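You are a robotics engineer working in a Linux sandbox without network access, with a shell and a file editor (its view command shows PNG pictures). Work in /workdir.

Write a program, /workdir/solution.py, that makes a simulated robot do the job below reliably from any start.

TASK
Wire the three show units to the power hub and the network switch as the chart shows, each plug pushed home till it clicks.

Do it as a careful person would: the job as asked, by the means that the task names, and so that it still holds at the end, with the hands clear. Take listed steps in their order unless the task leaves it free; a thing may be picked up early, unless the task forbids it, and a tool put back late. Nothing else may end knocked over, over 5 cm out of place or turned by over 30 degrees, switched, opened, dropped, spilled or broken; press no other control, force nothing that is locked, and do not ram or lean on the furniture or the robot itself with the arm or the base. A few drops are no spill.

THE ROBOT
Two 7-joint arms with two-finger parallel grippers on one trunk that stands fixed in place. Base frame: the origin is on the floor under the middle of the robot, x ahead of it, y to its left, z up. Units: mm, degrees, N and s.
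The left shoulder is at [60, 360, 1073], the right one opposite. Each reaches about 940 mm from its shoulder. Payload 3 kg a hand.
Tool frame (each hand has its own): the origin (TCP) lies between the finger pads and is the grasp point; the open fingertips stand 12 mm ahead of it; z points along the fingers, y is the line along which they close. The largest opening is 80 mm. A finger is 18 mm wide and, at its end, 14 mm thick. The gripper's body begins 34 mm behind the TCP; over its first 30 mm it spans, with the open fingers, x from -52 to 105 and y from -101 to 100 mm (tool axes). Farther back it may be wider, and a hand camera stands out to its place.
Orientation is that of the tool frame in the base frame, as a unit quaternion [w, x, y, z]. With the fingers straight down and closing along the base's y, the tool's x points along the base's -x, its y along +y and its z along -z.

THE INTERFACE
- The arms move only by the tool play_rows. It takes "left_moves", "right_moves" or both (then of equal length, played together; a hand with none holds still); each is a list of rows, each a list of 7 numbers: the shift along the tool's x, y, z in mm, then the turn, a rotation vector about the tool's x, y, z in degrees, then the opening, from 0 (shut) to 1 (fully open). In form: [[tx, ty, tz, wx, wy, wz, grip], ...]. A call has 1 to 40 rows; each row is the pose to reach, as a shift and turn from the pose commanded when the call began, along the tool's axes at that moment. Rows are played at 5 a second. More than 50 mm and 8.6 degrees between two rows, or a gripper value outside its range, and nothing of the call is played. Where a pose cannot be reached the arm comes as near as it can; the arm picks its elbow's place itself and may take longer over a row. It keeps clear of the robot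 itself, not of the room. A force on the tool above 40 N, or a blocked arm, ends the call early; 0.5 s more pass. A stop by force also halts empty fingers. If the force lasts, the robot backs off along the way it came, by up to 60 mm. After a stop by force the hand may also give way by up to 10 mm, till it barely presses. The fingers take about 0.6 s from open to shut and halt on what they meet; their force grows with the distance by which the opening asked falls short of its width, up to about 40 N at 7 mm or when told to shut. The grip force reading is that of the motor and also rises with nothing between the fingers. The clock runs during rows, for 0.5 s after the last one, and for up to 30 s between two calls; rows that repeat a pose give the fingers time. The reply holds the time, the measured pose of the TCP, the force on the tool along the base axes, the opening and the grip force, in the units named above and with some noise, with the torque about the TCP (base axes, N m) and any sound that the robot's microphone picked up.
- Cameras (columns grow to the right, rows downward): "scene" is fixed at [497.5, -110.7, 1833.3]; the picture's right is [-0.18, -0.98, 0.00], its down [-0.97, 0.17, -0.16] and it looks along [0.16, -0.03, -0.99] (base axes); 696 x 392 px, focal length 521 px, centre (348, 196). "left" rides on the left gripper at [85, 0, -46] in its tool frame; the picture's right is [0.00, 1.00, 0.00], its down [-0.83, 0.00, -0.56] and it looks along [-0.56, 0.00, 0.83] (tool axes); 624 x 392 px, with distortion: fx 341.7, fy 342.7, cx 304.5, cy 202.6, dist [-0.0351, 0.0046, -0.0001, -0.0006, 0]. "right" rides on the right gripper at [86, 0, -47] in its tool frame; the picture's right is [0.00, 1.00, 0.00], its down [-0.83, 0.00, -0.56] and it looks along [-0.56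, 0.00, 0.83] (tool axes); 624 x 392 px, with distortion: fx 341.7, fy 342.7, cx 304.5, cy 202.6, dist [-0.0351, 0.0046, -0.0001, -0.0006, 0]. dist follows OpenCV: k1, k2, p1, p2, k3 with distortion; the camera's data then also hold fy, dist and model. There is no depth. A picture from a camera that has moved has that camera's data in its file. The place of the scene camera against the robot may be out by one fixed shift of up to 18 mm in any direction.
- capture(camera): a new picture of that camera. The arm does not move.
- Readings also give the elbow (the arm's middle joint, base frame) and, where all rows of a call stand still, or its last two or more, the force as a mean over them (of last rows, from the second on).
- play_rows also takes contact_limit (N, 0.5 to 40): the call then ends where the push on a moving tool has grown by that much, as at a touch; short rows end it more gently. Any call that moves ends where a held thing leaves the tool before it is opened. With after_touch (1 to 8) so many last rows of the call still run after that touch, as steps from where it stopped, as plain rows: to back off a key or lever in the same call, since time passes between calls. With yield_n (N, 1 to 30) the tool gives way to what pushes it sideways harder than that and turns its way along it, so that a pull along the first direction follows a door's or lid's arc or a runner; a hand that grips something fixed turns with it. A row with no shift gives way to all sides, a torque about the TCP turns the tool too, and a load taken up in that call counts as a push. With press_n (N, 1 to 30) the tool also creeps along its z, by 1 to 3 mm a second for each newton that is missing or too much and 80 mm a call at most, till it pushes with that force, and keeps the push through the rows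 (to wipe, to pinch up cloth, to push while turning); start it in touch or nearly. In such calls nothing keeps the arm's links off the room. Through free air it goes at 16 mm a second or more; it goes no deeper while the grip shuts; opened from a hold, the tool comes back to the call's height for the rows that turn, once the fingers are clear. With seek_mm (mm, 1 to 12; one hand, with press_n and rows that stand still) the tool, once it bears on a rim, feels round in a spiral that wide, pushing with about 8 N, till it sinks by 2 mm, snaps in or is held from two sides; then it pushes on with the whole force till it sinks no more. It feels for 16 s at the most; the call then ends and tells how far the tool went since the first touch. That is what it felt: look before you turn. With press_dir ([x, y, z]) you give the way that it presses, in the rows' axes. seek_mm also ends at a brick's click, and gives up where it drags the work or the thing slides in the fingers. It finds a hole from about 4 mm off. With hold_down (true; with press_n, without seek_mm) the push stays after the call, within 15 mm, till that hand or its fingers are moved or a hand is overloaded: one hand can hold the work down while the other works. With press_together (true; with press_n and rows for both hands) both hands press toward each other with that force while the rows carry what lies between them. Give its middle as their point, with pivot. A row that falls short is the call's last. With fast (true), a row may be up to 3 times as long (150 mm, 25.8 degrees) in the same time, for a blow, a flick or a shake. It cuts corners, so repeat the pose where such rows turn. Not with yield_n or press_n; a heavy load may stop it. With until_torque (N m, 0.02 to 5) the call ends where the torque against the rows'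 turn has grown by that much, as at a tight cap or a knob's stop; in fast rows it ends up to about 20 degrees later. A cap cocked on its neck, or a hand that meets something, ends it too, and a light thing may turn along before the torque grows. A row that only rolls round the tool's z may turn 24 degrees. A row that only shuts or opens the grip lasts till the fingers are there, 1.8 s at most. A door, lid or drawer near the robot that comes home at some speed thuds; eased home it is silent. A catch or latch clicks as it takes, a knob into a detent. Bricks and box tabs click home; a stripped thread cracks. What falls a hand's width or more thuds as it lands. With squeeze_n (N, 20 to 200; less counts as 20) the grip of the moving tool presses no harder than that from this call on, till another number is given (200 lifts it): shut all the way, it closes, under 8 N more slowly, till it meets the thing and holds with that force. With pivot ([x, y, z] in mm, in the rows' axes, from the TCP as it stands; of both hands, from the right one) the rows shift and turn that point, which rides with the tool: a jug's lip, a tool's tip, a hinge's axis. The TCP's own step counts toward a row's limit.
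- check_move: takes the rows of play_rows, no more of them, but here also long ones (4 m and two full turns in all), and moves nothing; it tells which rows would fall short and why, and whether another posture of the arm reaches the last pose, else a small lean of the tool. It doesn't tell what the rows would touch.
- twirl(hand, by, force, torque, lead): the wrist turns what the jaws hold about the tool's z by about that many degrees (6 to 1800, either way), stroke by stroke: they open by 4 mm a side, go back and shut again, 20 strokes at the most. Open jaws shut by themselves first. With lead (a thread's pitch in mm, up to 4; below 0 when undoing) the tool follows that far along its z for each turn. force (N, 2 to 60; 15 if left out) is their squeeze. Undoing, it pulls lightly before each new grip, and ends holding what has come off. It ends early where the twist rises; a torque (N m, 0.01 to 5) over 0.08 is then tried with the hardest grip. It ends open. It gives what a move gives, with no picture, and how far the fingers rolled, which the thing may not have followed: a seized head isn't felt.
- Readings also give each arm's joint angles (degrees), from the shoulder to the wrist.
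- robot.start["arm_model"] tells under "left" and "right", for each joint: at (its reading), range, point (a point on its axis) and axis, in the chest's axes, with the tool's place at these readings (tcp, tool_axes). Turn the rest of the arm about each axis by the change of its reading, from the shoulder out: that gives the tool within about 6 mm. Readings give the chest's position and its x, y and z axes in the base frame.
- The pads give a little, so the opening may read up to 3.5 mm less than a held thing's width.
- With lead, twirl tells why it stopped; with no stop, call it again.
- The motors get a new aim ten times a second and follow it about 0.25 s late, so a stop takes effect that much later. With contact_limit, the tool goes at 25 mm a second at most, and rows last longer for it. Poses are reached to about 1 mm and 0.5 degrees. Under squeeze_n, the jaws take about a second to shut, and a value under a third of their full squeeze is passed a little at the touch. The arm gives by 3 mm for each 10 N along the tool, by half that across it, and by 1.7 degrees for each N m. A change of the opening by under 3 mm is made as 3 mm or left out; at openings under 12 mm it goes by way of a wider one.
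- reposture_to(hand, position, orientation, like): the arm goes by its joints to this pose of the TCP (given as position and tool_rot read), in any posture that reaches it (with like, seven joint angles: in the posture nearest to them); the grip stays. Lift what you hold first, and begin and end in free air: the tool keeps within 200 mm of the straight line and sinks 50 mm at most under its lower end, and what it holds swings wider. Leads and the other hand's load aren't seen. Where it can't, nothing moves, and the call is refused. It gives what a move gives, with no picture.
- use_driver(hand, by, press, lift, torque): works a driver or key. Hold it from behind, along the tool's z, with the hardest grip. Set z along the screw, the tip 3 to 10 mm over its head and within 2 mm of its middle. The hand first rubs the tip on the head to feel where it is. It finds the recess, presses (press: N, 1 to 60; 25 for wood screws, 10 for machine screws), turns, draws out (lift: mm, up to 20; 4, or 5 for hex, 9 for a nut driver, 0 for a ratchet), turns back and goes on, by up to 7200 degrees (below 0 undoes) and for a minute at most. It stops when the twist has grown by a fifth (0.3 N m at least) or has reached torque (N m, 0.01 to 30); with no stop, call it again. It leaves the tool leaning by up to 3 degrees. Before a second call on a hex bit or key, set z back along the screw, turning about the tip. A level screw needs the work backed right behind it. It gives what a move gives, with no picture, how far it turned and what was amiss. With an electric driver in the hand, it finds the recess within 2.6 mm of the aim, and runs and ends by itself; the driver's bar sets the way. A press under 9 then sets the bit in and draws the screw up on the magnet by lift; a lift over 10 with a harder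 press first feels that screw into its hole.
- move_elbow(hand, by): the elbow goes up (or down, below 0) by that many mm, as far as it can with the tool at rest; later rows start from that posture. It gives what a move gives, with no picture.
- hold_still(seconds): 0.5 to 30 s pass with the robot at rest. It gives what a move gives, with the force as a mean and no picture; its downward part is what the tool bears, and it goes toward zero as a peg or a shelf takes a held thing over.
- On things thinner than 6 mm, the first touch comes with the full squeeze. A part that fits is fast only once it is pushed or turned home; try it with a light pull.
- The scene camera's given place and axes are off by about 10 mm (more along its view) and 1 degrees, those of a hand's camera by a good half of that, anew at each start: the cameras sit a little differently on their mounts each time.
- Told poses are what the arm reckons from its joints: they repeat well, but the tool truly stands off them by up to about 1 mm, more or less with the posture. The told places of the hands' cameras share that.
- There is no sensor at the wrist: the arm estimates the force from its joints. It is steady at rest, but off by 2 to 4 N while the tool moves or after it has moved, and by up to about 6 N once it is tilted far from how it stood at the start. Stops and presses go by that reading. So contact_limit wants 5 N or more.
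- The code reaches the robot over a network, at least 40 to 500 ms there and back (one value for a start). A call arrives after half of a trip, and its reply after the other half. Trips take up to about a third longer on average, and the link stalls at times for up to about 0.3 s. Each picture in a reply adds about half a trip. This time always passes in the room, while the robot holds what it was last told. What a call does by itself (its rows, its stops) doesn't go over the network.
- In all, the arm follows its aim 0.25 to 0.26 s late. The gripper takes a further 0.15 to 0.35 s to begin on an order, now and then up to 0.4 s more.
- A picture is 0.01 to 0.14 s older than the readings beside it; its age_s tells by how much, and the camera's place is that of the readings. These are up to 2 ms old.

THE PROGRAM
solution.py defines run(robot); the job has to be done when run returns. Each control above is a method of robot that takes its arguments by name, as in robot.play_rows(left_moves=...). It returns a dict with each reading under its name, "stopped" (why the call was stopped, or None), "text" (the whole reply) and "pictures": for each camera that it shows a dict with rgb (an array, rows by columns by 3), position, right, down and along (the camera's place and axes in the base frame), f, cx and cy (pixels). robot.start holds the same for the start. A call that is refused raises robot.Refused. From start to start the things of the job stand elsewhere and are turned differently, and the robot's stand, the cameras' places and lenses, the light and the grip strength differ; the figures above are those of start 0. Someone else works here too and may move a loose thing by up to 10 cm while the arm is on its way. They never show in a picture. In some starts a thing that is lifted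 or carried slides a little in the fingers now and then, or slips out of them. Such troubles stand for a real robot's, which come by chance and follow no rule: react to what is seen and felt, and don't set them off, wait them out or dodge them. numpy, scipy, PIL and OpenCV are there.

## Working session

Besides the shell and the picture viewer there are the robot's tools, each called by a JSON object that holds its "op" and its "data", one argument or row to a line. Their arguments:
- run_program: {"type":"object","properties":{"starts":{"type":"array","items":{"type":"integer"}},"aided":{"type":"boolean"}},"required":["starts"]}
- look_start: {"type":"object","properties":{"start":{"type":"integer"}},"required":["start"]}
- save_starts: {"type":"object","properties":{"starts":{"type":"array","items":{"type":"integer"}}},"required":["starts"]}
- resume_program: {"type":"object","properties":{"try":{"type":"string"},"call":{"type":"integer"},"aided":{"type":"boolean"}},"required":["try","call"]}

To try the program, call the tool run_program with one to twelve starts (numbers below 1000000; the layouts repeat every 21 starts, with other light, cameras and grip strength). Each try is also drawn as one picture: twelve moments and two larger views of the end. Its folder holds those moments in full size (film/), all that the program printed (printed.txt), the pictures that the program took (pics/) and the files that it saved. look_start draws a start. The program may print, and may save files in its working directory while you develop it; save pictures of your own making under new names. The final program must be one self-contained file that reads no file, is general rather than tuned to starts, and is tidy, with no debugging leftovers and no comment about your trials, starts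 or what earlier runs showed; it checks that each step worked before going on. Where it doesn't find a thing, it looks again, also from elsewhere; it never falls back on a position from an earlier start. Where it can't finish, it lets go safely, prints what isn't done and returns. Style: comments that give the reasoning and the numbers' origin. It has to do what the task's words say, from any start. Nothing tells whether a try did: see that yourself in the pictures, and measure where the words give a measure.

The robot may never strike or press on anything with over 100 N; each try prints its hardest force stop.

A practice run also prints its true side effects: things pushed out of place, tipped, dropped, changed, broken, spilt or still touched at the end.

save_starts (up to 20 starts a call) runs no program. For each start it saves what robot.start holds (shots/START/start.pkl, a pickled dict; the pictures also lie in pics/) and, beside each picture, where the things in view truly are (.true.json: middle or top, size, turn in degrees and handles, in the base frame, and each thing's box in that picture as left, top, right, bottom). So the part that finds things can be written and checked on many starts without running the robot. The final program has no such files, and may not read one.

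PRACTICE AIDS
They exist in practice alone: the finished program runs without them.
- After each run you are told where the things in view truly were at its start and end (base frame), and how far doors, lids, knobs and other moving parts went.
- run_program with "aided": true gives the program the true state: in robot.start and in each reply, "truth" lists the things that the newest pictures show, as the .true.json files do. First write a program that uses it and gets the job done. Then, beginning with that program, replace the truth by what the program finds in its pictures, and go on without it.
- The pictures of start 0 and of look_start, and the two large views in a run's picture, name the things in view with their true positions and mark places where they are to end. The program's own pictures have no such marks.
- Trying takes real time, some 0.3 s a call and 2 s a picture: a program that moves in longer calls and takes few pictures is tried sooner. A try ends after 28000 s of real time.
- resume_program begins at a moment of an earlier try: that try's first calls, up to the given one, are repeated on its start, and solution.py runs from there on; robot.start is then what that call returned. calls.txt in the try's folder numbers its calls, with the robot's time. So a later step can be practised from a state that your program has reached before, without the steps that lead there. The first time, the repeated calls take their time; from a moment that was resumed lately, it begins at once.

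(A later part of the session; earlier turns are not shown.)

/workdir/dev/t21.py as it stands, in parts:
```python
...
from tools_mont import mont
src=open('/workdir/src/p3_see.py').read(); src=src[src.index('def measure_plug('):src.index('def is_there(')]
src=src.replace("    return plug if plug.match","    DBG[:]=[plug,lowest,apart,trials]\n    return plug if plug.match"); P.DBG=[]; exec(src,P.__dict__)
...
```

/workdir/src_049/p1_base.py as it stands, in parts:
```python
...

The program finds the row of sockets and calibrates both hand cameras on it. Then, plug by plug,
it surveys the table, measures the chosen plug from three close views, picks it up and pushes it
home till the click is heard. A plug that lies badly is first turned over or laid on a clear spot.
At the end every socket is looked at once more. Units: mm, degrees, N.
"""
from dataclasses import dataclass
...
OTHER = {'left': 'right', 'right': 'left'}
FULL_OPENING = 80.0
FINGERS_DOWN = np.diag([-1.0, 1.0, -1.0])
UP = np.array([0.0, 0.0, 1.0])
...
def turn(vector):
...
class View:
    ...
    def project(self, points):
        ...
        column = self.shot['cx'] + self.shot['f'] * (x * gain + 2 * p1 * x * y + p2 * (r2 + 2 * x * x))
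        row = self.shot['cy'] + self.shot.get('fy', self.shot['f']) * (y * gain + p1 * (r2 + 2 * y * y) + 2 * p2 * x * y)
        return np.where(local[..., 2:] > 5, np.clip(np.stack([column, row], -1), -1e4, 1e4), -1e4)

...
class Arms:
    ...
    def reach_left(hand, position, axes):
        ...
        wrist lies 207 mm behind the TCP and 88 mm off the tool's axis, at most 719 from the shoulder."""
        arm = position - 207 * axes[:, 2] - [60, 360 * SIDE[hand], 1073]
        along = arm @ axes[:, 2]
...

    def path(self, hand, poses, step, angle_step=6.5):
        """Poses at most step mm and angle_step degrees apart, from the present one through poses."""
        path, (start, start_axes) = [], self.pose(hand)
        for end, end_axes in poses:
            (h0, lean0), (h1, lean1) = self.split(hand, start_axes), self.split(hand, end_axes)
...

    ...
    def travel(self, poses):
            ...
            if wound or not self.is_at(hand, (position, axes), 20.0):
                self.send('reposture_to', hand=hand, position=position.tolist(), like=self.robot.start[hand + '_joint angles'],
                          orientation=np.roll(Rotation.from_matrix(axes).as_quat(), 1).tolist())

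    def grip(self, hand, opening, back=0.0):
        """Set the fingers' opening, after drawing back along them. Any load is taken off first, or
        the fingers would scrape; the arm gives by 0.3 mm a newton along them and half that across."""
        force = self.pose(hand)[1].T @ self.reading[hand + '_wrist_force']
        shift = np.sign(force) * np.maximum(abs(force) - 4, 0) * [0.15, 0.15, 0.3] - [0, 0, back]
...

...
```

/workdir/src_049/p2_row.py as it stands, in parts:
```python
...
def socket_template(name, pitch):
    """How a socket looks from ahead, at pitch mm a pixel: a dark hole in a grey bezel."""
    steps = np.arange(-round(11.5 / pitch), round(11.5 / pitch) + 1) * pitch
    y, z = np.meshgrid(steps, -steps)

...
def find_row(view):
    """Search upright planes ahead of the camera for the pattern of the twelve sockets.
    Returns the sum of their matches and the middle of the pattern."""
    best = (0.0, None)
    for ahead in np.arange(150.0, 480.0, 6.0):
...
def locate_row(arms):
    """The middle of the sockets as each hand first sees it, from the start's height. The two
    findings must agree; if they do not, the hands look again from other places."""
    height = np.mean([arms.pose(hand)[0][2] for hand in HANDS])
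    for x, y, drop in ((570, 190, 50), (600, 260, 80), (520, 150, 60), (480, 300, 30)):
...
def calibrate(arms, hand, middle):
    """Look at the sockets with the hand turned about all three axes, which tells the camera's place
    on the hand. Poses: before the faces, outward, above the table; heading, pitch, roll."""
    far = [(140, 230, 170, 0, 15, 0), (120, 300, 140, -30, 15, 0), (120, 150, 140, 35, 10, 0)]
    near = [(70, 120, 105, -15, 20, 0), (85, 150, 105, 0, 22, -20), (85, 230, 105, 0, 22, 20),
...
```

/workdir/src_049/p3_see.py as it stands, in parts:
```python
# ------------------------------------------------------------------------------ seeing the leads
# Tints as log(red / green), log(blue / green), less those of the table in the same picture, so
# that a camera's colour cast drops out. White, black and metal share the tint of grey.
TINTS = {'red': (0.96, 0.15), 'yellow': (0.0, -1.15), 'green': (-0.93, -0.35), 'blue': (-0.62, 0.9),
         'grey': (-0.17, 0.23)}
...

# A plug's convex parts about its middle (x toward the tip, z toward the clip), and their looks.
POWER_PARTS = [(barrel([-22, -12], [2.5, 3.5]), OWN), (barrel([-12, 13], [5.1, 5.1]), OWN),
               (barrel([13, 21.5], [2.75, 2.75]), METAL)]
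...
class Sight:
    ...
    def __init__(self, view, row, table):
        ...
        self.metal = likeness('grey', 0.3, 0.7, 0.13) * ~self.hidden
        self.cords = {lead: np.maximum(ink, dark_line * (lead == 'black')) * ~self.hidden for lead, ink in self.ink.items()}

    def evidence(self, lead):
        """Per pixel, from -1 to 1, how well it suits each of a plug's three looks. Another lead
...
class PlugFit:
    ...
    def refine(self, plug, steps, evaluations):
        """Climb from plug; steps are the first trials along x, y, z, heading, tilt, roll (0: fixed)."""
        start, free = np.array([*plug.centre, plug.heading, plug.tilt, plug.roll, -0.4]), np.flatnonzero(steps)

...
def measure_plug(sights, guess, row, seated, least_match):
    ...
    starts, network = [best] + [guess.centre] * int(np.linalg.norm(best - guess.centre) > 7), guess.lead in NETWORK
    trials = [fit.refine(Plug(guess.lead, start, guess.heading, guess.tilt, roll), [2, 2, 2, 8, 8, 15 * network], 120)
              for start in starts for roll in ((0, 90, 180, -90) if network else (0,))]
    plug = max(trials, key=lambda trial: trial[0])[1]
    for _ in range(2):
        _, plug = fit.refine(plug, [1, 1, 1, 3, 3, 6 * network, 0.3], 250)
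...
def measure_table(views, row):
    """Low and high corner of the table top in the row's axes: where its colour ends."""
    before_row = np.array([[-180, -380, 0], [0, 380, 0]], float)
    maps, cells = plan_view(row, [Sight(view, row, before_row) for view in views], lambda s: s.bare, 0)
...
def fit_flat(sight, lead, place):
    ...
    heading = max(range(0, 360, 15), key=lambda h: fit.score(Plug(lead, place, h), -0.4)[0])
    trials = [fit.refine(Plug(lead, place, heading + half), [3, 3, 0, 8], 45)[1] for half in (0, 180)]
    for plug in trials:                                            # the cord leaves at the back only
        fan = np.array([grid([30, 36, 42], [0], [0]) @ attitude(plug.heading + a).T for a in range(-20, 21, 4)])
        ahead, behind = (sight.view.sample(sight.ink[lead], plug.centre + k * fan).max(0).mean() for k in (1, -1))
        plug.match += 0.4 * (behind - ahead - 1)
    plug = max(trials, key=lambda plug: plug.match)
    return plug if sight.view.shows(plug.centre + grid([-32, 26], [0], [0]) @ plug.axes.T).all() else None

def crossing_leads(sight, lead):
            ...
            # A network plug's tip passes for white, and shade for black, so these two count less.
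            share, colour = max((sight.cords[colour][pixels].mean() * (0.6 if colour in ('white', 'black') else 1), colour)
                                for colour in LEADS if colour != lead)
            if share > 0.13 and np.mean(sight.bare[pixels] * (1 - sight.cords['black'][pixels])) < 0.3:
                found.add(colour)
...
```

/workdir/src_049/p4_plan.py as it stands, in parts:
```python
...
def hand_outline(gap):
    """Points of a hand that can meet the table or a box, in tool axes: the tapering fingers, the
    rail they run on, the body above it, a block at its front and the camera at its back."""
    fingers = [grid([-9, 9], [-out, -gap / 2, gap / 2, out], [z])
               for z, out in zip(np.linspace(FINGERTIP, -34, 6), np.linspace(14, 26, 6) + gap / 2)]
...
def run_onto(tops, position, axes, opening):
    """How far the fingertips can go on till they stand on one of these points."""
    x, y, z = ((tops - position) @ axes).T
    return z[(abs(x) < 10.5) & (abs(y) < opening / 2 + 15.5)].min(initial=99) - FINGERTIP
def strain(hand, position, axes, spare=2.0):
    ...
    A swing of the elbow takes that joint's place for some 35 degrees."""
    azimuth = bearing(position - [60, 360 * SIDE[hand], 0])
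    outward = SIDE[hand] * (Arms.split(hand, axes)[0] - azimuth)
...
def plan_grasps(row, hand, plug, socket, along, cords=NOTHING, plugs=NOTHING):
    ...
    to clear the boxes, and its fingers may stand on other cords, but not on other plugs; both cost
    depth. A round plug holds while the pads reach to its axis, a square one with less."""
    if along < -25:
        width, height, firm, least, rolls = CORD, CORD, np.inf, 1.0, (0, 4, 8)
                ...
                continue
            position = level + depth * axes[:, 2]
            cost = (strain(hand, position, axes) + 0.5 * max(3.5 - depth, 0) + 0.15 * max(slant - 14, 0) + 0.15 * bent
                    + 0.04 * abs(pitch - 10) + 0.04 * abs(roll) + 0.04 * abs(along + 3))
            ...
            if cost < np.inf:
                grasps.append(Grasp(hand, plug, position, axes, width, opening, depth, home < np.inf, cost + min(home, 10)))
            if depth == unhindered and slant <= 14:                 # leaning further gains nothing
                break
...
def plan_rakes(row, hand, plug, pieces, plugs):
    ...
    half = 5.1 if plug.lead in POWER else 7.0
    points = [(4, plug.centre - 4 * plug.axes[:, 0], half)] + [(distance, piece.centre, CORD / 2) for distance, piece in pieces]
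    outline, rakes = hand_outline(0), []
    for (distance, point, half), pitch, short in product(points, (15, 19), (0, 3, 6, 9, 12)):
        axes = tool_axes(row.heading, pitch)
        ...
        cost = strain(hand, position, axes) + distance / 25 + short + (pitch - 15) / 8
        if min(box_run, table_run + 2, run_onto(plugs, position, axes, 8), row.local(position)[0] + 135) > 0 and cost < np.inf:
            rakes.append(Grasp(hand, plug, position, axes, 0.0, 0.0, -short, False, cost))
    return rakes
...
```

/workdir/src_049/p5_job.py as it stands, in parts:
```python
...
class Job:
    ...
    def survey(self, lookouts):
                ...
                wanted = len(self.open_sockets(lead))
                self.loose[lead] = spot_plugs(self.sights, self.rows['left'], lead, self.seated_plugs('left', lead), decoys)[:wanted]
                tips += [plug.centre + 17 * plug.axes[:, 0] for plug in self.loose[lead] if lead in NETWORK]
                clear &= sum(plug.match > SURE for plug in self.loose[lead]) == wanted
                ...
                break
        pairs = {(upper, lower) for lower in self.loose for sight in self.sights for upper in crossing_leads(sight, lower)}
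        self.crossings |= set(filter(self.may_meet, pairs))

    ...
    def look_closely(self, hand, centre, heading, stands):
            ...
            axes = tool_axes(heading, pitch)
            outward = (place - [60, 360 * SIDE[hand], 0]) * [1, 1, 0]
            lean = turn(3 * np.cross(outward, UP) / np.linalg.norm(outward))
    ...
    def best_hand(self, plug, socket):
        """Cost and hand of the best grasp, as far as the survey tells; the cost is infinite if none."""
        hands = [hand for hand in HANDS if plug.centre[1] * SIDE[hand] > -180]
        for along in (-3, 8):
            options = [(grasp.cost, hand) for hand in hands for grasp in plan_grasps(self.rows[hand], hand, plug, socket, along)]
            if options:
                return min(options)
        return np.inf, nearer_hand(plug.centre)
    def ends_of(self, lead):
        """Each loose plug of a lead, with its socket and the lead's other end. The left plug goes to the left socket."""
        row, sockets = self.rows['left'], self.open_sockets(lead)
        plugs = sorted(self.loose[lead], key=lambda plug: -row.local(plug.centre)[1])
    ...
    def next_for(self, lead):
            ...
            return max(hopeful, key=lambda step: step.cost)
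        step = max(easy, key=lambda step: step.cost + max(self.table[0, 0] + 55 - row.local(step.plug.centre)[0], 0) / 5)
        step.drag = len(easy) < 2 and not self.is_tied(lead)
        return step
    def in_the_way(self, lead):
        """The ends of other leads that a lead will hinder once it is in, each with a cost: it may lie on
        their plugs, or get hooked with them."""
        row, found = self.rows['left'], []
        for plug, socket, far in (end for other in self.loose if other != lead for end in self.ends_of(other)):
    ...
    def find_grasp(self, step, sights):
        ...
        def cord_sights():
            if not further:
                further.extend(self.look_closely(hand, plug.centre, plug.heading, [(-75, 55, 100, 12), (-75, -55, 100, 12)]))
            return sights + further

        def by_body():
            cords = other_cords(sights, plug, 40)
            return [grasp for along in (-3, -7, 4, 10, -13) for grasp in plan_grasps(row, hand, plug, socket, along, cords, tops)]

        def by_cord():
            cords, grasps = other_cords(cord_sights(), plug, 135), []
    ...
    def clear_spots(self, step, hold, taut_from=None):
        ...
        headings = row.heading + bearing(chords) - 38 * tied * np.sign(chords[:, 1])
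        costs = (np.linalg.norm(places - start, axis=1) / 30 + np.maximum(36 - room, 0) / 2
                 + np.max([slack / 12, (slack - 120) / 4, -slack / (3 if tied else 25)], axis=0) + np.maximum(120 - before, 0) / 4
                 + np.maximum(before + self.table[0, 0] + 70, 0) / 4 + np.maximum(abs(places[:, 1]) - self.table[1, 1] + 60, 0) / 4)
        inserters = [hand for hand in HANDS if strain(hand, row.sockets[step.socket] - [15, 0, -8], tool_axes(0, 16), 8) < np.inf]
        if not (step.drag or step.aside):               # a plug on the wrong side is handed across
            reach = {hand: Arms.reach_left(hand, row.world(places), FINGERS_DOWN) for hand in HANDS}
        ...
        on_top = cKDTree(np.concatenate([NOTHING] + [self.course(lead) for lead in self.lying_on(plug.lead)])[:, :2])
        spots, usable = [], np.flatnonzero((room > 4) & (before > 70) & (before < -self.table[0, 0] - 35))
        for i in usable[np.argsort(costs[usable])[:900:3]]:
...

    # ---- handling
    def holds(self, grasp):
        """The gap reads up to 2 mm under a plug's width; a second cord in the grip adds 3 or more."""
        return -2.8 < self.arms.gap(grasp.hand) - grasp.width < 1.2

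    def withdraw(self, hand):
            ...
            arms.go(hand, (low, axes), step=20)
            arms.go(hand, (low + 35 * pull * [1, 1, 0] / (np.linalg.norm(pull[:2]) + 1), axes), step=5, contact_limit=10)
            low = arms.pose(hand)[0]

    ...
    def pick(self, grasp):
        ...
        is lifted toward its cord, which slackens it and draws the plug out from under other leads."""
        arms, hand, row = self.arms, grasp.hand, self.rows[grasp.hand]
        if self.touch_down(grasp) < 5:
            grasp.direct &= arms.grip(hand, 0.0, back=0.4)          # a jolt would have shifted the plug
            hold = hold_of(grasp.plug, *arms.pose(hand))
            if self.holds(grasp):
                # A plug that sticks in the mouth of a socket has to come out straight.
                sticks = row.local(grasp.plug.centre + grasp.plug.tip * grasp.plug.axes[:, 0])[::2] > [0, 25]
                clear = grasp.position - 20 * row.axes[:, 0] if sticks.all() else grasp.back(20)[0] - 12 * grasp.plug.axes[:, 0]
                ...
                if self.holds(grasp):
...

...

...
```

```bash
cd /workdir && cat > dev/tidy1.py <<'E'
def patch(path, pairs):
    s = open(path).read()
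    for a, b in pairs:
        assert s.count(a) == 1, (path, s.count(a), a)
        s = s.replace(a, b)
    open(path, 'w').write(s)

patch('src/p1_base.py', [
('''The program finds the row of sockets and calibrates both hand cameras on it. Then, plug by plug,
it surveys the table, measures the chosen plug from three close views, picks it up and pushes it
home till the click is heard. A plug that lies badly is first turned over or laid on a clear spot.
At the end every socket is looked at once more. Units: mm, degrees, N.
''', '''The chart:  hub 12 V - red   - SERVER - yellow - switch 1
            hub 19 V - white - NODE   - green  - switch 2
            hub  5 V - black - MINER  - blue   - switch 3      Network plugs go in with the clip up.

The program finds the row of sockets and calibrates both hand cameras on it. Then, plug by plug,
it surveys the table, measures the chosen plug from three close views, picks it up and pushes it
home till the click is heard. A plug that lies badly is first turned over or laid on a clear spot.
Every step starts from new pictures, so a plug that has slipped or been moved is simply found again.
At the end every socket is looked at once more.

Units: mm, degrees, N. Costs only rank choices: 1 is a slight drawback, 10 about one more step of work.
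'''),
('''FULL_OPENING = 80.0
''', '''SHOULDER = {hand: np.array([60.0, 360.0 * SIDE[hand], 1073.0]) for hand in HANDS}      # from the robot's data
FULL_OPENING = 80.0
'''),
('''        row = self.shot['cy'] + self.shot.get('fy', self.shot['f']) * (y * gain + p1 * (r2 + 2 * y * y) + 2 * p2 * x * y)
''', '''        fy = self.shot.get('fy', self.shot['f'])
        row = self.shot['cy'] + fy * (y * gain + p1 * (r2 + 2 * y * y) + 2 * p2 * x * y)
'''),
('''position - 207 * axes[:, 2] - [60, 360 * SIDE[hand], 1073]''', '''position - 207 * axes[:, 2] - SHOULDER[hand]'''),
('''        """Poses at most step mm and angle_step degrees apart, from the present one through poses."""
''', '''        """Poses at most step mm and angle_step degrees apart, from the present one through poses.
        A row may be 50 mm and 8.6 degrees long at most."""
'''),
('''                self.send('reposture_to', hand=hand, position=position.tolist(), like=self.robot.start[hand + '_joint angles'],
                          orientation=np.roll(Rotation.from_matrix(axes).as_quat(), 1).tolist())
''', '''                self.send('reposture_to', hand=hand, position=position.tolist(),
                          orientation=np.roll(Rotation.from_matrix(axes).as_quat(), 1).tolist(),
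                          like=self.robot.start[hand + '_joint angles'])
'''),
('''        the fingers would scrape; the arm gives by 0.3 mm a newton along them and half that across."""
''', '''        the fingers would scrape; the arm gives by 0.3 mm a newton along them and half that across, and
        up to 4 N of the reading may be its error."""
'''),
])

patch('src/p2_row.py', [
('''    """How a socket looks from ahead, at pitch mm a pixel: a dark hole in a grey bezel."""
''', '''    """How a socket looks from ahead, at pitch mm a pixel: a dark hole in a grey bezel. The sizes are
    radii and half sides, as measured in close-up pictures."""
'''),
('''    """Search upright planes ahead of the camera for the pattern of the twelve sockets.
    Returns the sum of their matches and the middle of the pattern."""
''', '''    """Search upright planes within reach ahead of the camera, at 1 mm a pixel, for the pattern of the twelve
    sockets. Returns the sum of their matches (up to 1 for each) and the middle of the pattern."""
'''),
('''    """The middle of the sockets as each hand first sees it, from the start's height. The two
    findings must agree; if they do not, the hands look again from other places."""
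''', '''    """The middle of the sockets as each hand first sees it, from high above the table. The two findings
    must agree as well as uncalibrated cameras can; if they do not, the hands look again from other places."""
'''),
('''    on the hand. Poses: before the faces, outward, above the table; heading, pitch, roll."""
''', '''    on the hand. The search for each socket narrows as the fit improves; spare views are added if too
    few sightings agree. Poses: before the faces, outward, above the table; heading, pitch, roll."""
'''),
])

patch('src/p3_see.py', [
('''# Tints as log(red / green), log(blue / green), less those of the table in the same picture, so
# that a camera's colour cast drops out. White, black and metal share the tint of grey.
''', '''# The leads' measured tints as log(red / green), log(blue / green), less those of the table in the same
# picture, so that a camera's colour cast drops out. White, black and metal share the tint of grey.
'''),
('''# A plug's convex parts about its middle (x toward the tip, z toward the clip), and their looks.
''', '''# A plug's convex parts about its middle (x toward the tip, z toward the clip), and their looks:
# boot, body, tip and clip, as measured in close-up pictures.
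'''),
('''        self.cords = {lead: np.maximum(ink, dark_line * (lead == 'black')) * ~self.hidden for lead, ink in self.ink.items()}
''', '''        self.cords = {lead: np.maximum(ink, dark_line * (lead == 'black')) * ~self.hidden
                      for lead, ink in self.ink.items()}
'''),
('''        """Climb from plug; steps are the first trials along x, y, z, heading, tilt, roll (0: fixed)."""
''', '''        """Climb from plug; steps are the first strides along x, y, z, heading, tilt, roll (0: fixed), swell."""
'''),
('''    trials = [fit.refine(Plug(guess.lead, start, guess.heading, guess.tilt, roll), [2, 2, 2, 8, 8, 15 * network], 120)
              for start in starts for roll in ((0, 90, 180, -90) if network else (0,))]
    plug = max(trials, key=lambda trial: trial[0])[1]
''', '''    rough = [fit.refine(Plug(guess.lead, start, guess.heading, guess.tilt, roll), [2, 2, 2, 8, 8, 15 * network], 120)
             for start in starts for roll in ((0, 90, 180, -90) if network else (0,))]
    plug = max(rough, key=lambda scored: scored[0])[1]
'''),
('''    trials = [fit.refine(Plug(lead, place, heading + half), [3, 3, 0, 8], 45)[1] for half in (0, 180)]
    for plug in trials:                                            # the cord leaves at the back only
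''', '''    both_ways = [fit.refine(Plug(lead, place, heading + half), [3, 3, 0, 8], 45)[1] for half in (0, 180)]
    for plug in both_ways:                                         # the cord leaves at the back only
'''),
('''    plug = max(trials, key=lambda plug: plug.match)
''', '''    plug = max(both_ways, key=lambda plug: plug.match)
'''),
('''            share, colour = max((sight.cords[colour][pixels].mean() * (0.6 if colour in ('white', 'black') else 1), colour)
                                for colour in LEADS if colour != lead)
''', '''            share, colour = max((sight.cords[other][pixels].mean() * (0.6 if other in ('white', 'black') else 1), other)
                                for other in LEADS if other != lead)
'''),
('''    """Low and high corner of the table top in the row's axes: where its colour ends."""
''', '''    """Low and high corner of the table top in the row's axes: 5 mm inside where its colour ends.
    The strip right before the boxes gives that colour."""
'''),
])

patch('src/p4_plan.py', [
('''    rail they run on, the body above it, a block at its front and the camera at its back."""
''', '''    rail they run on, the body above it, a block at its front and the camera at its back. The outer
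    sizes are those of the robot's data."""
'''),
('''    """How far the fingertips can go on till they stand on one of these points."""
''', '''    """How far the fingertips (18 by 14 mm, and 1.5 to spare) can go on till they stand on one of these points."""
'''),
('''bearing(position - [60, 360 * SIDE[hand], 0])''', '''bearing(position - SHOULDER[hand])'''),
('''    depth. A round plug holds while the pads reach to its axis, a square one with less."""
''', '''    depth. A round plug holds while the pads reach to its axis, a square one with less: firm is the depth
    that bears the push into the socket, least the one that will do for carrying. The jaws open by 3 mm
    a side more than the plug needs, and right a square one that stands up to 29 degrees aslant of them."""
'''),
('''            position = level + depth * axes[:, 2]
            cost =''', '''            # Best is a deep grasp just behind the middle, pitched by 10 degrees so that the hand clears the box.
            position = level + depth * axes[:, 2]
            cost ='''),
('''                grasps.append(Grasp(hand, plug, position, axes, width, opening, depth, home < np.inf, cost + min(home, 10)))
''', '''                direct, cost = home < np.inf, cost + min(home, 10)
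                grasps.append(Grasp(hand, plug, position, axes, width, opening, depth, direct, cost))
'''),
('''    points = [(4, plug.centre - 4 * plug.axes[:, 0], half)] + [(distance, piece.centre, CORD / 2) for distance, piece in pieces]
''', '''    points = [(4, plug.centre - 4 * plug.axes[:, 0], half)]
    points += [(distance, piece.centre, CORD / 2) for distance, piece in pieces]
'''),
('''        if min(box_run, table_run + 2, run_onto(plugs, position, axes, 8), row.local(position)[0] + 135) > 0 and cost < np.inf:
''', '''        free = min(box_run, table_run + 2, run_onto(plugs, position, axes, 8)) > 0
        if free and row.local(position)[0] > -135 and cost < np.inf:
'''),
])

patch('src/p5_job.py', [
('''                self.loose[lead] = spot_plugs(self.sights, self.rows['left'], lead, self.seated_plugs('left', lead), decoys)[:wanted]
''', '''                found = spot_plugs(self.sights, self.rows['left'], lead, self.seated_plugs('left', lead), decoys)
                self.loose[lead] = found[:wanted]
'''),
('''        pairs = {(upper, lower) for lower in self.loose for sight in self.sights for upper in crossing_leads(sight, lower)}
''', '''        pairs = {(upper, lower) for lower, sight in product(self.loose, self.sights)
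                 for upper in crossing_leads(sight, lower)}
'''),
('''(place - [60, 360 * SIDE[hand], 0]) * [1, 1, 0]''', '''(place - SHOULDER[hand]) * [1, 1, 0]'''),
('''        """Cost and hand of the best grasp, as far as the survey tells; the cost is infinite if none."""
''', '''        """Cost and hand of the best grasp, as far as the survey tells; the cost is infinite if none.
        A hand works up to 180 mm past the robot's middle."""
'''),
('''            options = [(grasp.cost, hand) for hand in hands for grasp in plan_grasps(self.rows[hand], hand, plug, socket, along)]
''', '''            options = [(grasp.cost, hand) for hand in hands
                       for grasp in plan_grasps(self.rows[hand], hand, plug, socket, along)]
'''),
('''        """Each loose plug of a lead, with its socket and the lead's other end. The left plug goes to the left socket."""
''', '''        """Each loose plug of a lead, with its socket and the lead's other end. The left plug goes to the left."""
'''),
('''        step = max(easy, key=lambda step: step.cost + max(self.table[0, 0] + 55 - row.local(step.plug.centre)[0], 0) / 5)
''', '''        brink = self.table[0, 0] + 55                   # a plug's length inside the front edge
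        step = max(easy, key=lambda step: step.cost + max(brink - row.local(step.plug.centre)[0], 0) / 5)
'''),
('''        their plugs, or get hooked with them."""
''', '''        their plugs (within the 24 mm that the open fingers need), or get hooked with them."""
'''),
('''                further.extend(self.look_closely(hand, plug.centre, plug.heading, [(-75, 55, 100, 12), (-75, -55, 100, 12)]))
''', '''                stands = [(-75, 55, 100, 12), (-75, -55, 100, 12)]
                further.extend(self.look_closely(hand, plug.centre, plug.heading, stands))
'''),
('''            return [grasp for along in (-3, -7, 4, 10, -13) for grasp in plan_grasps(row, hand, plug, socket, along, cords, tops)]
''', '''            return [grasp for along in (-3, -7, 4, 10, -13)
                    for grasp in plan_grasps(row, hand, plug, socket, along, cords, tops)]
'''),
('''        costs = (np.linalg.norm(places - start, axis=1) / 30 + np.maximum(36 - room, 0) / 2
                 + np.max([slack / 12, (slack - 120) / 4, -slack / (3 if tied else 25)], axis=0) + np.maximum(120 - before, 0) / 4
                 + np.maximum(before + self.table[0, 0] + 70, 0) / 4 + np.maximum(abs(places[:, 1]) - self.table[1, 1] + 60, 0) / 4)
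        inserters = [hand for hand in HANDS if strain(hand, row.sockets[step.socket] - [15, 0, -8], tool_axes(0, 16), 8) < np.inf]
''', '''        # The hand's rail needs 120 mm before the boxes, and a plug that springs back 60 to 70 from the edges.
        cramped = np.maximum([120 - before, before + self.table[0, 0] + 70, abs(places[:, 1]) - self.table[1, 1] + 60], 0)
        costs = (np.linalg.norm(places - start, axis=1) / 30 + np.maximum(36 - room, 0) / 2 + cramped.sum(0) / 4
                 + np.max([slack / 12, (slack - 120) / 4, -slack / (3 if tied else 25)], axis=0))
        pushing = row.sockets[step.socket] - [15, 0, -8], tool_axes(0, 16)
        inserters = [hand for hand in HANDS if strain(hand, *pushing, spare=8) < np.inf]
'''),
('''            arms.go(hand, (low + 35 * pull * [1, 1, 0] / (np.linalg.norm(pull[:2]) + 1), axes), step=5, contact_limit=10)
''', '''            way = pull * [1, 1, 0] / (np.linalg.norm(pull[:2]) + 1)
            arms.go(hand, (low + 35 * way, axes), step=5, contact_limit=10)
'''),
('''        arms, hand, row = self.arms, grasp.hand, self.rows[grasp.hand]
        if self.touch_down(grasp) < 5:
            grasp.direct &= arms.grip(hand, 0.0, back=0.4)          # a jolt would have shifted the plug
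            hold = hold_of(grasp.plug, *arms.pose(hand))
            if self.holds(grasp):
                # A plug that sticks in the mouth of a socket has to come out straight.
                sticks = row.local(grasp.plug.centre + grasp.plug.tip * grasp.plug.axes[:, 0])[::2] > [0, 25]
                clear = grasp.position - 20 * row.axes[:, 0] if sticks.all() else grasp.back(20)[0] - 12 * grasp.plug.axes[:, 0]
                lifted = (clear - 15 * grasp.axes[:, 2] - 12 * grasp.plug.axes[:, 0]) * [1, 1, 0] + (row.table + CARRY_HEIGHT) * UP
                arms.go(hand, (clear, grasp.axes), (lifted, tool_axes(grasp.plug.heading, 10)), step=15, contact_limit=16)
''', '''        arms, hand, row, plug = self.arms, grasp.hand, self.rows[grasp.hand], grasp.plug
        if self.touch_down(grasp) < 5:
            grasp.direct &= arms.grip(hand, 0.0, back=0.4)          # a jolt would have shifted the plug
            hold, ahead = hold_of(plug, *arms.pose(hand)), plug.axes[:, 0]
            if self.holds(grasp):
                # A plug that sticks in the mouth of a socket has to come out straight.
                sticks = np.all(row.local(plug.centre + plug.tip * ahead)[::2] > [0, 25])
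                clear = grasp.position - 20 * row.axes[:, 0] if sticks else grasp.back(20)[0] - 12 * ahead
                lifted = (clear - 15 * grasp.axes[:, 2] - 12 * ahead) * [1, 1, 0] + (row.table + CARRY_HEIGHT) * UP
                arms.go(hand, (clear, grasp.axes), (lifted, tool_axes(plug.heading, 10)), step=15, contact_limit=16)
'''),
('''        clicks, push = arms.clicks, dict(press_n=27, press_dir=(arms.pose(hand)[1].T @ row.axes[:, 0]).tolist())
        arms.play({hand: [arms.pose(hand)] * 5}, seek_mm=5, **push)
''', '''        clicks, push = arms.clicks, self.push_along_row(hand)
        arms.play({hand: [arms.pose(hand)] * 5}, seek_mm=5, **push)
'''),
('''    def press(self, grasp, hold, socket):
        """Push till the plug clicks; 27 N is more than the stiffer network plugs take. The robot feels
        for the hole itself. A plug that sticks in it is rocked a little. True if it clicked."""
''', '''    def push_into_box(self, hand):
        """The arguments for a straight push into a socket; 27 N is more than the stiffer network plugs take."""
        return dict(press_n=27, press_dir=(self.arms.pose(hand)[1].T @ self.rows[hand].axes[:, 0]).tolist())

    def press(self, grasp, hold, socket):
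        """Push till the plug clicks. The robot feels for the hole itself. A plug that sticks in it is
        rocked a little, in two small circles. True if it clicked."""
'''),
('''self.push_along_row(hand)''', '''self.push_into_box(hand)'''),
('''            leans = [np.eye(3)] * 4 + [turn([0, 4 * np.cos(a), 2 * np.sin(a)]) for a in np.linspace(0, 4 * np.pi, 16)]
            arms.play({hand: [at_socket(row, socket, hold, before, lean=lean) for lean in leans + [np.eye(3)] * 4]}, **push)
''', '''            rocking = [turn([0, 4 * np.cos(a), 2 * np.sin(a)]) for a in np.linspace(0, 4 * np.pi, 16)]
            leans = [np.eye(3)] * 4 + rocking + [np.eye(3)] * 4
            arms.play({hand: [at_socket(row, socket, hold, before, lean=lean) for lean in leans]}, **push)
'''),
('''        arrived = arms.go(hand, at_socket(row, socket, hold, 25, 40), at_socket(row, socket, hold, 12), step=20, contact_limit=14)
        if arrived and self.holds(grasp):
''', '''        approach = at_socket(row, socket, hold, 25, above=40), at_socket(row, socket, hold, 12)
        if arms.go(hand, *approach, step=20, contact_limit=14) and self.holds(grasp):
'''),
('''                self.arms.play({hand: [self.arms.pose(hand)] * 10}, press_n=27, press_dir=(grasp.axes.T @ row.axes[:, 0]).tolist())
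''', '''                self.arms.play({hand: [self.arms.pose(hand)] * 10}, **self.push_into_box(hand))
'''),
('''    # ---- handling
''', '''    # ---- handling
    # The force reading is off by up to 4 N and a carried cord pulls with a few more. So a move that feels
    # for the table stops at 7 to 10 N, and one that carries a lead at 14 to 18 N, before it tears anything out.
'''),
])
E
python3 dev/tidy1.py && awk 'length>120 {print FILENAME":"FNR": "$0}' src/p*.py; ./build.sh; grep -n "trial" src/p*.py
```

```text
src/p5_job.py:325:         cramped = np.maximum([120 - before, before + self.table[0, 0] + 70, abs(places[:, 1]) - self.table[1, 1] + 60], 0)
src/p2_row.py:101:        trial, result = unpack(x), [np.zeros((0, 2))]
src/p2_row.py:103:            view, points = View(shot, x[:6]), np.array([trial.sockets[name] for name in names])
```

```bash
cd /workdir && python3 - <<'E'
import sys; sys.path.insert(0,'dev')
def patch(path, pairs):
    s = open(path).read()
    for a, b in pairs:
        assert s.count(a) == 1, (path, s.count(a), a)
        s = s.replace(a, b)
    open(path, 'w').write(s)
patch('src/p2_row.py', [("trial, result = unpack(x)", "fitted, result = unpack(x)"), ("trial.sockets[name]", "fitted.sockets[name]")])
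patch('src/p5_job.py', [("""        cramped = np.maximum([120 - before, before + self.table[0, 0] + 70, abs(places[:, 1]) - self.table[1, 1] + 60], 0)
""", """        to_front, to_side = -before - self.table[0, 0], self.table[1, 1] - abs(places[:, 1])
        cramped = np.maximum([120 - before, 70 - to_front, 60 - to_side], 0)
"""), ("(before > 70) & (before < -self.table[0, 0] - 35))", "(before > 70) & (to_front > 35))")])
E
./build.sh; diff <(cat src_049/p*.py) <(cat src/p*.py) | grep -c '^[<>]'; sed -n 308,345p src/p5_job.py; cat dev/replay.py | head -60
```

```text
174
    def clear_spots(self, step, hold, taut_from=None):
        """Costs and tool poses for laying the plug where it will be easy to take, best first: away from
        boxes, edges and other leads, and not far off. The cord is springy. A loose lead is therefore laid
        straight from its other end, which slack would push away. One that is plugged in rests in an arc,
        70 mm short of its length and with the plug 38 degrees off the chord; bent harder, it springs back."""
        row, plug, length = self.rows[step.hand], step.plug, lead_length(step.plug.lead)
        room, cells = self.clearance(plug.lead)
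        places, room = cells[::3, ::3].reshape(-1, 3) + 3 * UP, room[::3, ::3].ravel()
        coming = [lead for lead in self.loose if lead != plug.lead and step.aside]
        for lead in coming:
            room = np.minimum(room, cKDTree(final_loop(lead)).query(places[:, :2])[0] - 10)
        start, anchor = row.local(plug.centre), row.local(step.far_end if taut_from is None else taut_from)
        tied, chords = self.is_tied(plug.lead), places - anchor
        span = length - 70 if tied else np.linalg.norm(start - anchor) if taut_from is None else length - 20
        slack, before = span - np.linalg.norm(chords, axis=1), -places[:, 0]
        headings = row.heading + bearing(chords) - 38 * tied * np.sign(chords[:, 1])
        # The hand's rail needs 120 mm before the boxes, and a plug that springs back 60 to 70 from the edges.
        to_front, to_side = -before - self.table[0, 0], self.table[1, 1] - abs(places[:, 1])
        cramped = np.maximum([120 - before, 70 - to_front, 60 - to_side], 0)
        costs = (np.linalg.norm(places - start, axis=1) / 30 + np.maximum(36 - room, 0) / 2 + cramped.sum(0) / 4
                 + np.max([slack / 12, (slack - 120) / 4, -slack / (3 if tied else 25)], axis=0))
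        pushing = row.sockets[step.socket] - [15, 0, -8], tool_axes(0, 16)
        inserters = [hand for hand in HANDS if strain(hand, *pushing, spare=8) < np.inf]
        if not (step.drag or step.aside):               # a plug on the wrong side is handed across
            reach = {hand: Arms.reach_left(hand, row.world(places), FINGERS_DOWN) for hand in HANDS}
            shared = np.minimum(reach[step.hand], np.max([reach[hand] for hand in inserters or HANDS], axis=0))
            costs += np.maximum(20 - shared, 0) / 4
        # Carried across a lead that lies on it, it would be wound round that lead.
        on_top = cKDTree(np.concatenate([NOTHING] + [self.course(lead) for lead in self.lying_on(plug.lead)])[:, :2])
        spots, usable = [], np.flatnonzero((room > 4) & (before > 70) & (to_front > 35))
        for i in usable[np.argsort(costs[usable])[:900:3]]:
            place = row.world(places[i])
            pose = hold.tool_for(place, attitude(headings[i], 0, 90 * plug.quarters))
            if free_run(row, *pose, hand_outline(24))[1] > 2 and row.local(pose[0])[0] > self.table[0, 0] + 20:
                later = min([strain(hand, place, tool_axes(headings[i], 10)) for hand in inserters] + [9])
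                hooks = sum(would_hook(lead, places[i], anchor, step.socket) for lead in coming)
                wound = taut_from is None and on_top.query(np.linspace(start, places[i], 60)[:, :2])[0].min() < 3
                spots.append((costs[i] + 2 * strain(step.hand, *pose) + 2 * later + 10 * hooks + 6 * wound, pose))
"""Rebuild a Job at one of a run's steps from its stored pictures."""
import sys,re; sys.path[:0]=['/workdir','/workdir/dev']
from data import *
np.set_printoptions(precision=1,suppress=True)
P=prod(); P.print=lambda *a:None
def _f(x): return '[' + ' '.join('%.1f' % v for v in x) + ']'
P.Plug.__repr__ = lambda p: '%s%s h%.0f t%.1f r%.0f m%.2f' % (p.lead, _f(p.centre), p.heading, p.tilt, p.roll, p.match)
def _lean(axes):
    h = P.Arms.split('left', axes)[0]; z = P.attitude(h).T @ axes[:, 2]; return 'h%.0f p%.0f r%.0f' % (P.wrap(h), np.degrees(np.arctan2(z[0], -z[2])), np.degrees(np.arcsin(z[1])))
P.Grasp.__repr__ = lambda g: '%s %s %s w%.1f q%.1f %s c%.1f' % (g.hand, _f(g.position), _lean(g.axes), g.width, g.depth, 'DIRECT' if g.direct else 'move' if g.width else 'rake', g.cost)
P.Step.__repr__ = lambda s: '%s %r -> %s%s c%.1f' % (s.hand, s.plug, s.socket, ' DRAG' * s.drag + ' ASIDE' * s.aside, s.cost)
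_cache={}
def steps_of(run):
    out=[]; seated=set(); cur=None
    for l in open(f'/workdir/runs/{run}/log.txt'):
        m=re.match(r'## \[(\d+) t=\d+\] step (\w+) (\w+)\[(.*?)\] h(\S+) .*?-> (.*?)( DRAG)?( ASIDE)? c',l)
        if m:
            cur=dict(n=int(m[1]),hand=m[2],lead=m[3],centre=np.array(m[4].split(),float),heading=float(m[5]),socket=m[6],drag=bool(m[7]),seated=set(seated)); out.append(cur)
        elif cur and (' press ' in l or 'push_home' in l) and 'heard: snap' in l: seated.add(cur['socket'])
        elif l.startswith('##') and 'unseated' in l: seated.discard(l.split('unseated ')[1].strip())
    return out
class FakeArms:
    def can_reach(s,*a): return True
def job_at(run,n):
    if run not in _cache: _cache.clear(); _cache[run]=load(P,run)
    views,rows,_=_cache[run]
    S=steps_of(run); st=next(s for s in S if s['n']>=n); n=st['n']; nxt=min([s['n'] for s in S if s['n']>n]+[1e9])
    J=P.Job.__new__(P.Job); arms=P.Arms; P.Arms=lambda r:FakeArms(); P.Job.__init__(J,None); P.Arms=arms
    J.rows=rows; J.seated=set(st['seated'])
    first=[v for v in views if v.who in('<listcomp>','picture_table')][:4]; J.table=P.measure_table(first,rows['left'])
    O=[]
    for v in reversed([v for v in views if v.n<=n]):
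        if v.who not in('<listcomp>','picture_table'): break
        O.insert(0,v)
    batches=[O[i:i+4] for i in range(0,len(O),4)]
    def picture_table(k):
        b=batches.pop(0) if batches else []
        return [P.Sight(v,rows[v.hand],J.table) for v in b]
    J.picture_table=picture_table
    close=[v for v in views if n<v.n<nxt and v.who=='look_closely']
    def look_closely(hand,centre,heading,stands):
        r=[P.Sight(v,rows[v.hand],J.table) for v in close[:len(stands)]]; del close[:len(stands)]; return r
    J.look_closely=look_closely; J.close=close
    J.survey(P.LOOKOUTS[:2])
    plug=P.Plug(st['lead'],st['centre'],st['heading'])
    return J,P.Step(0,st['hand'],plug,st['socket'],None,st['drag'])
def draw(sight,pts,col,im=None):
    im=sight.view.rgb[...,::-1].copy() if im is None else im
    for p in sight.view.project(np.asarray(pts).reshape(-1,3)): cv2.circle(im,(int(p[0]),int(p[1])),1,col,-1)
    return im
```

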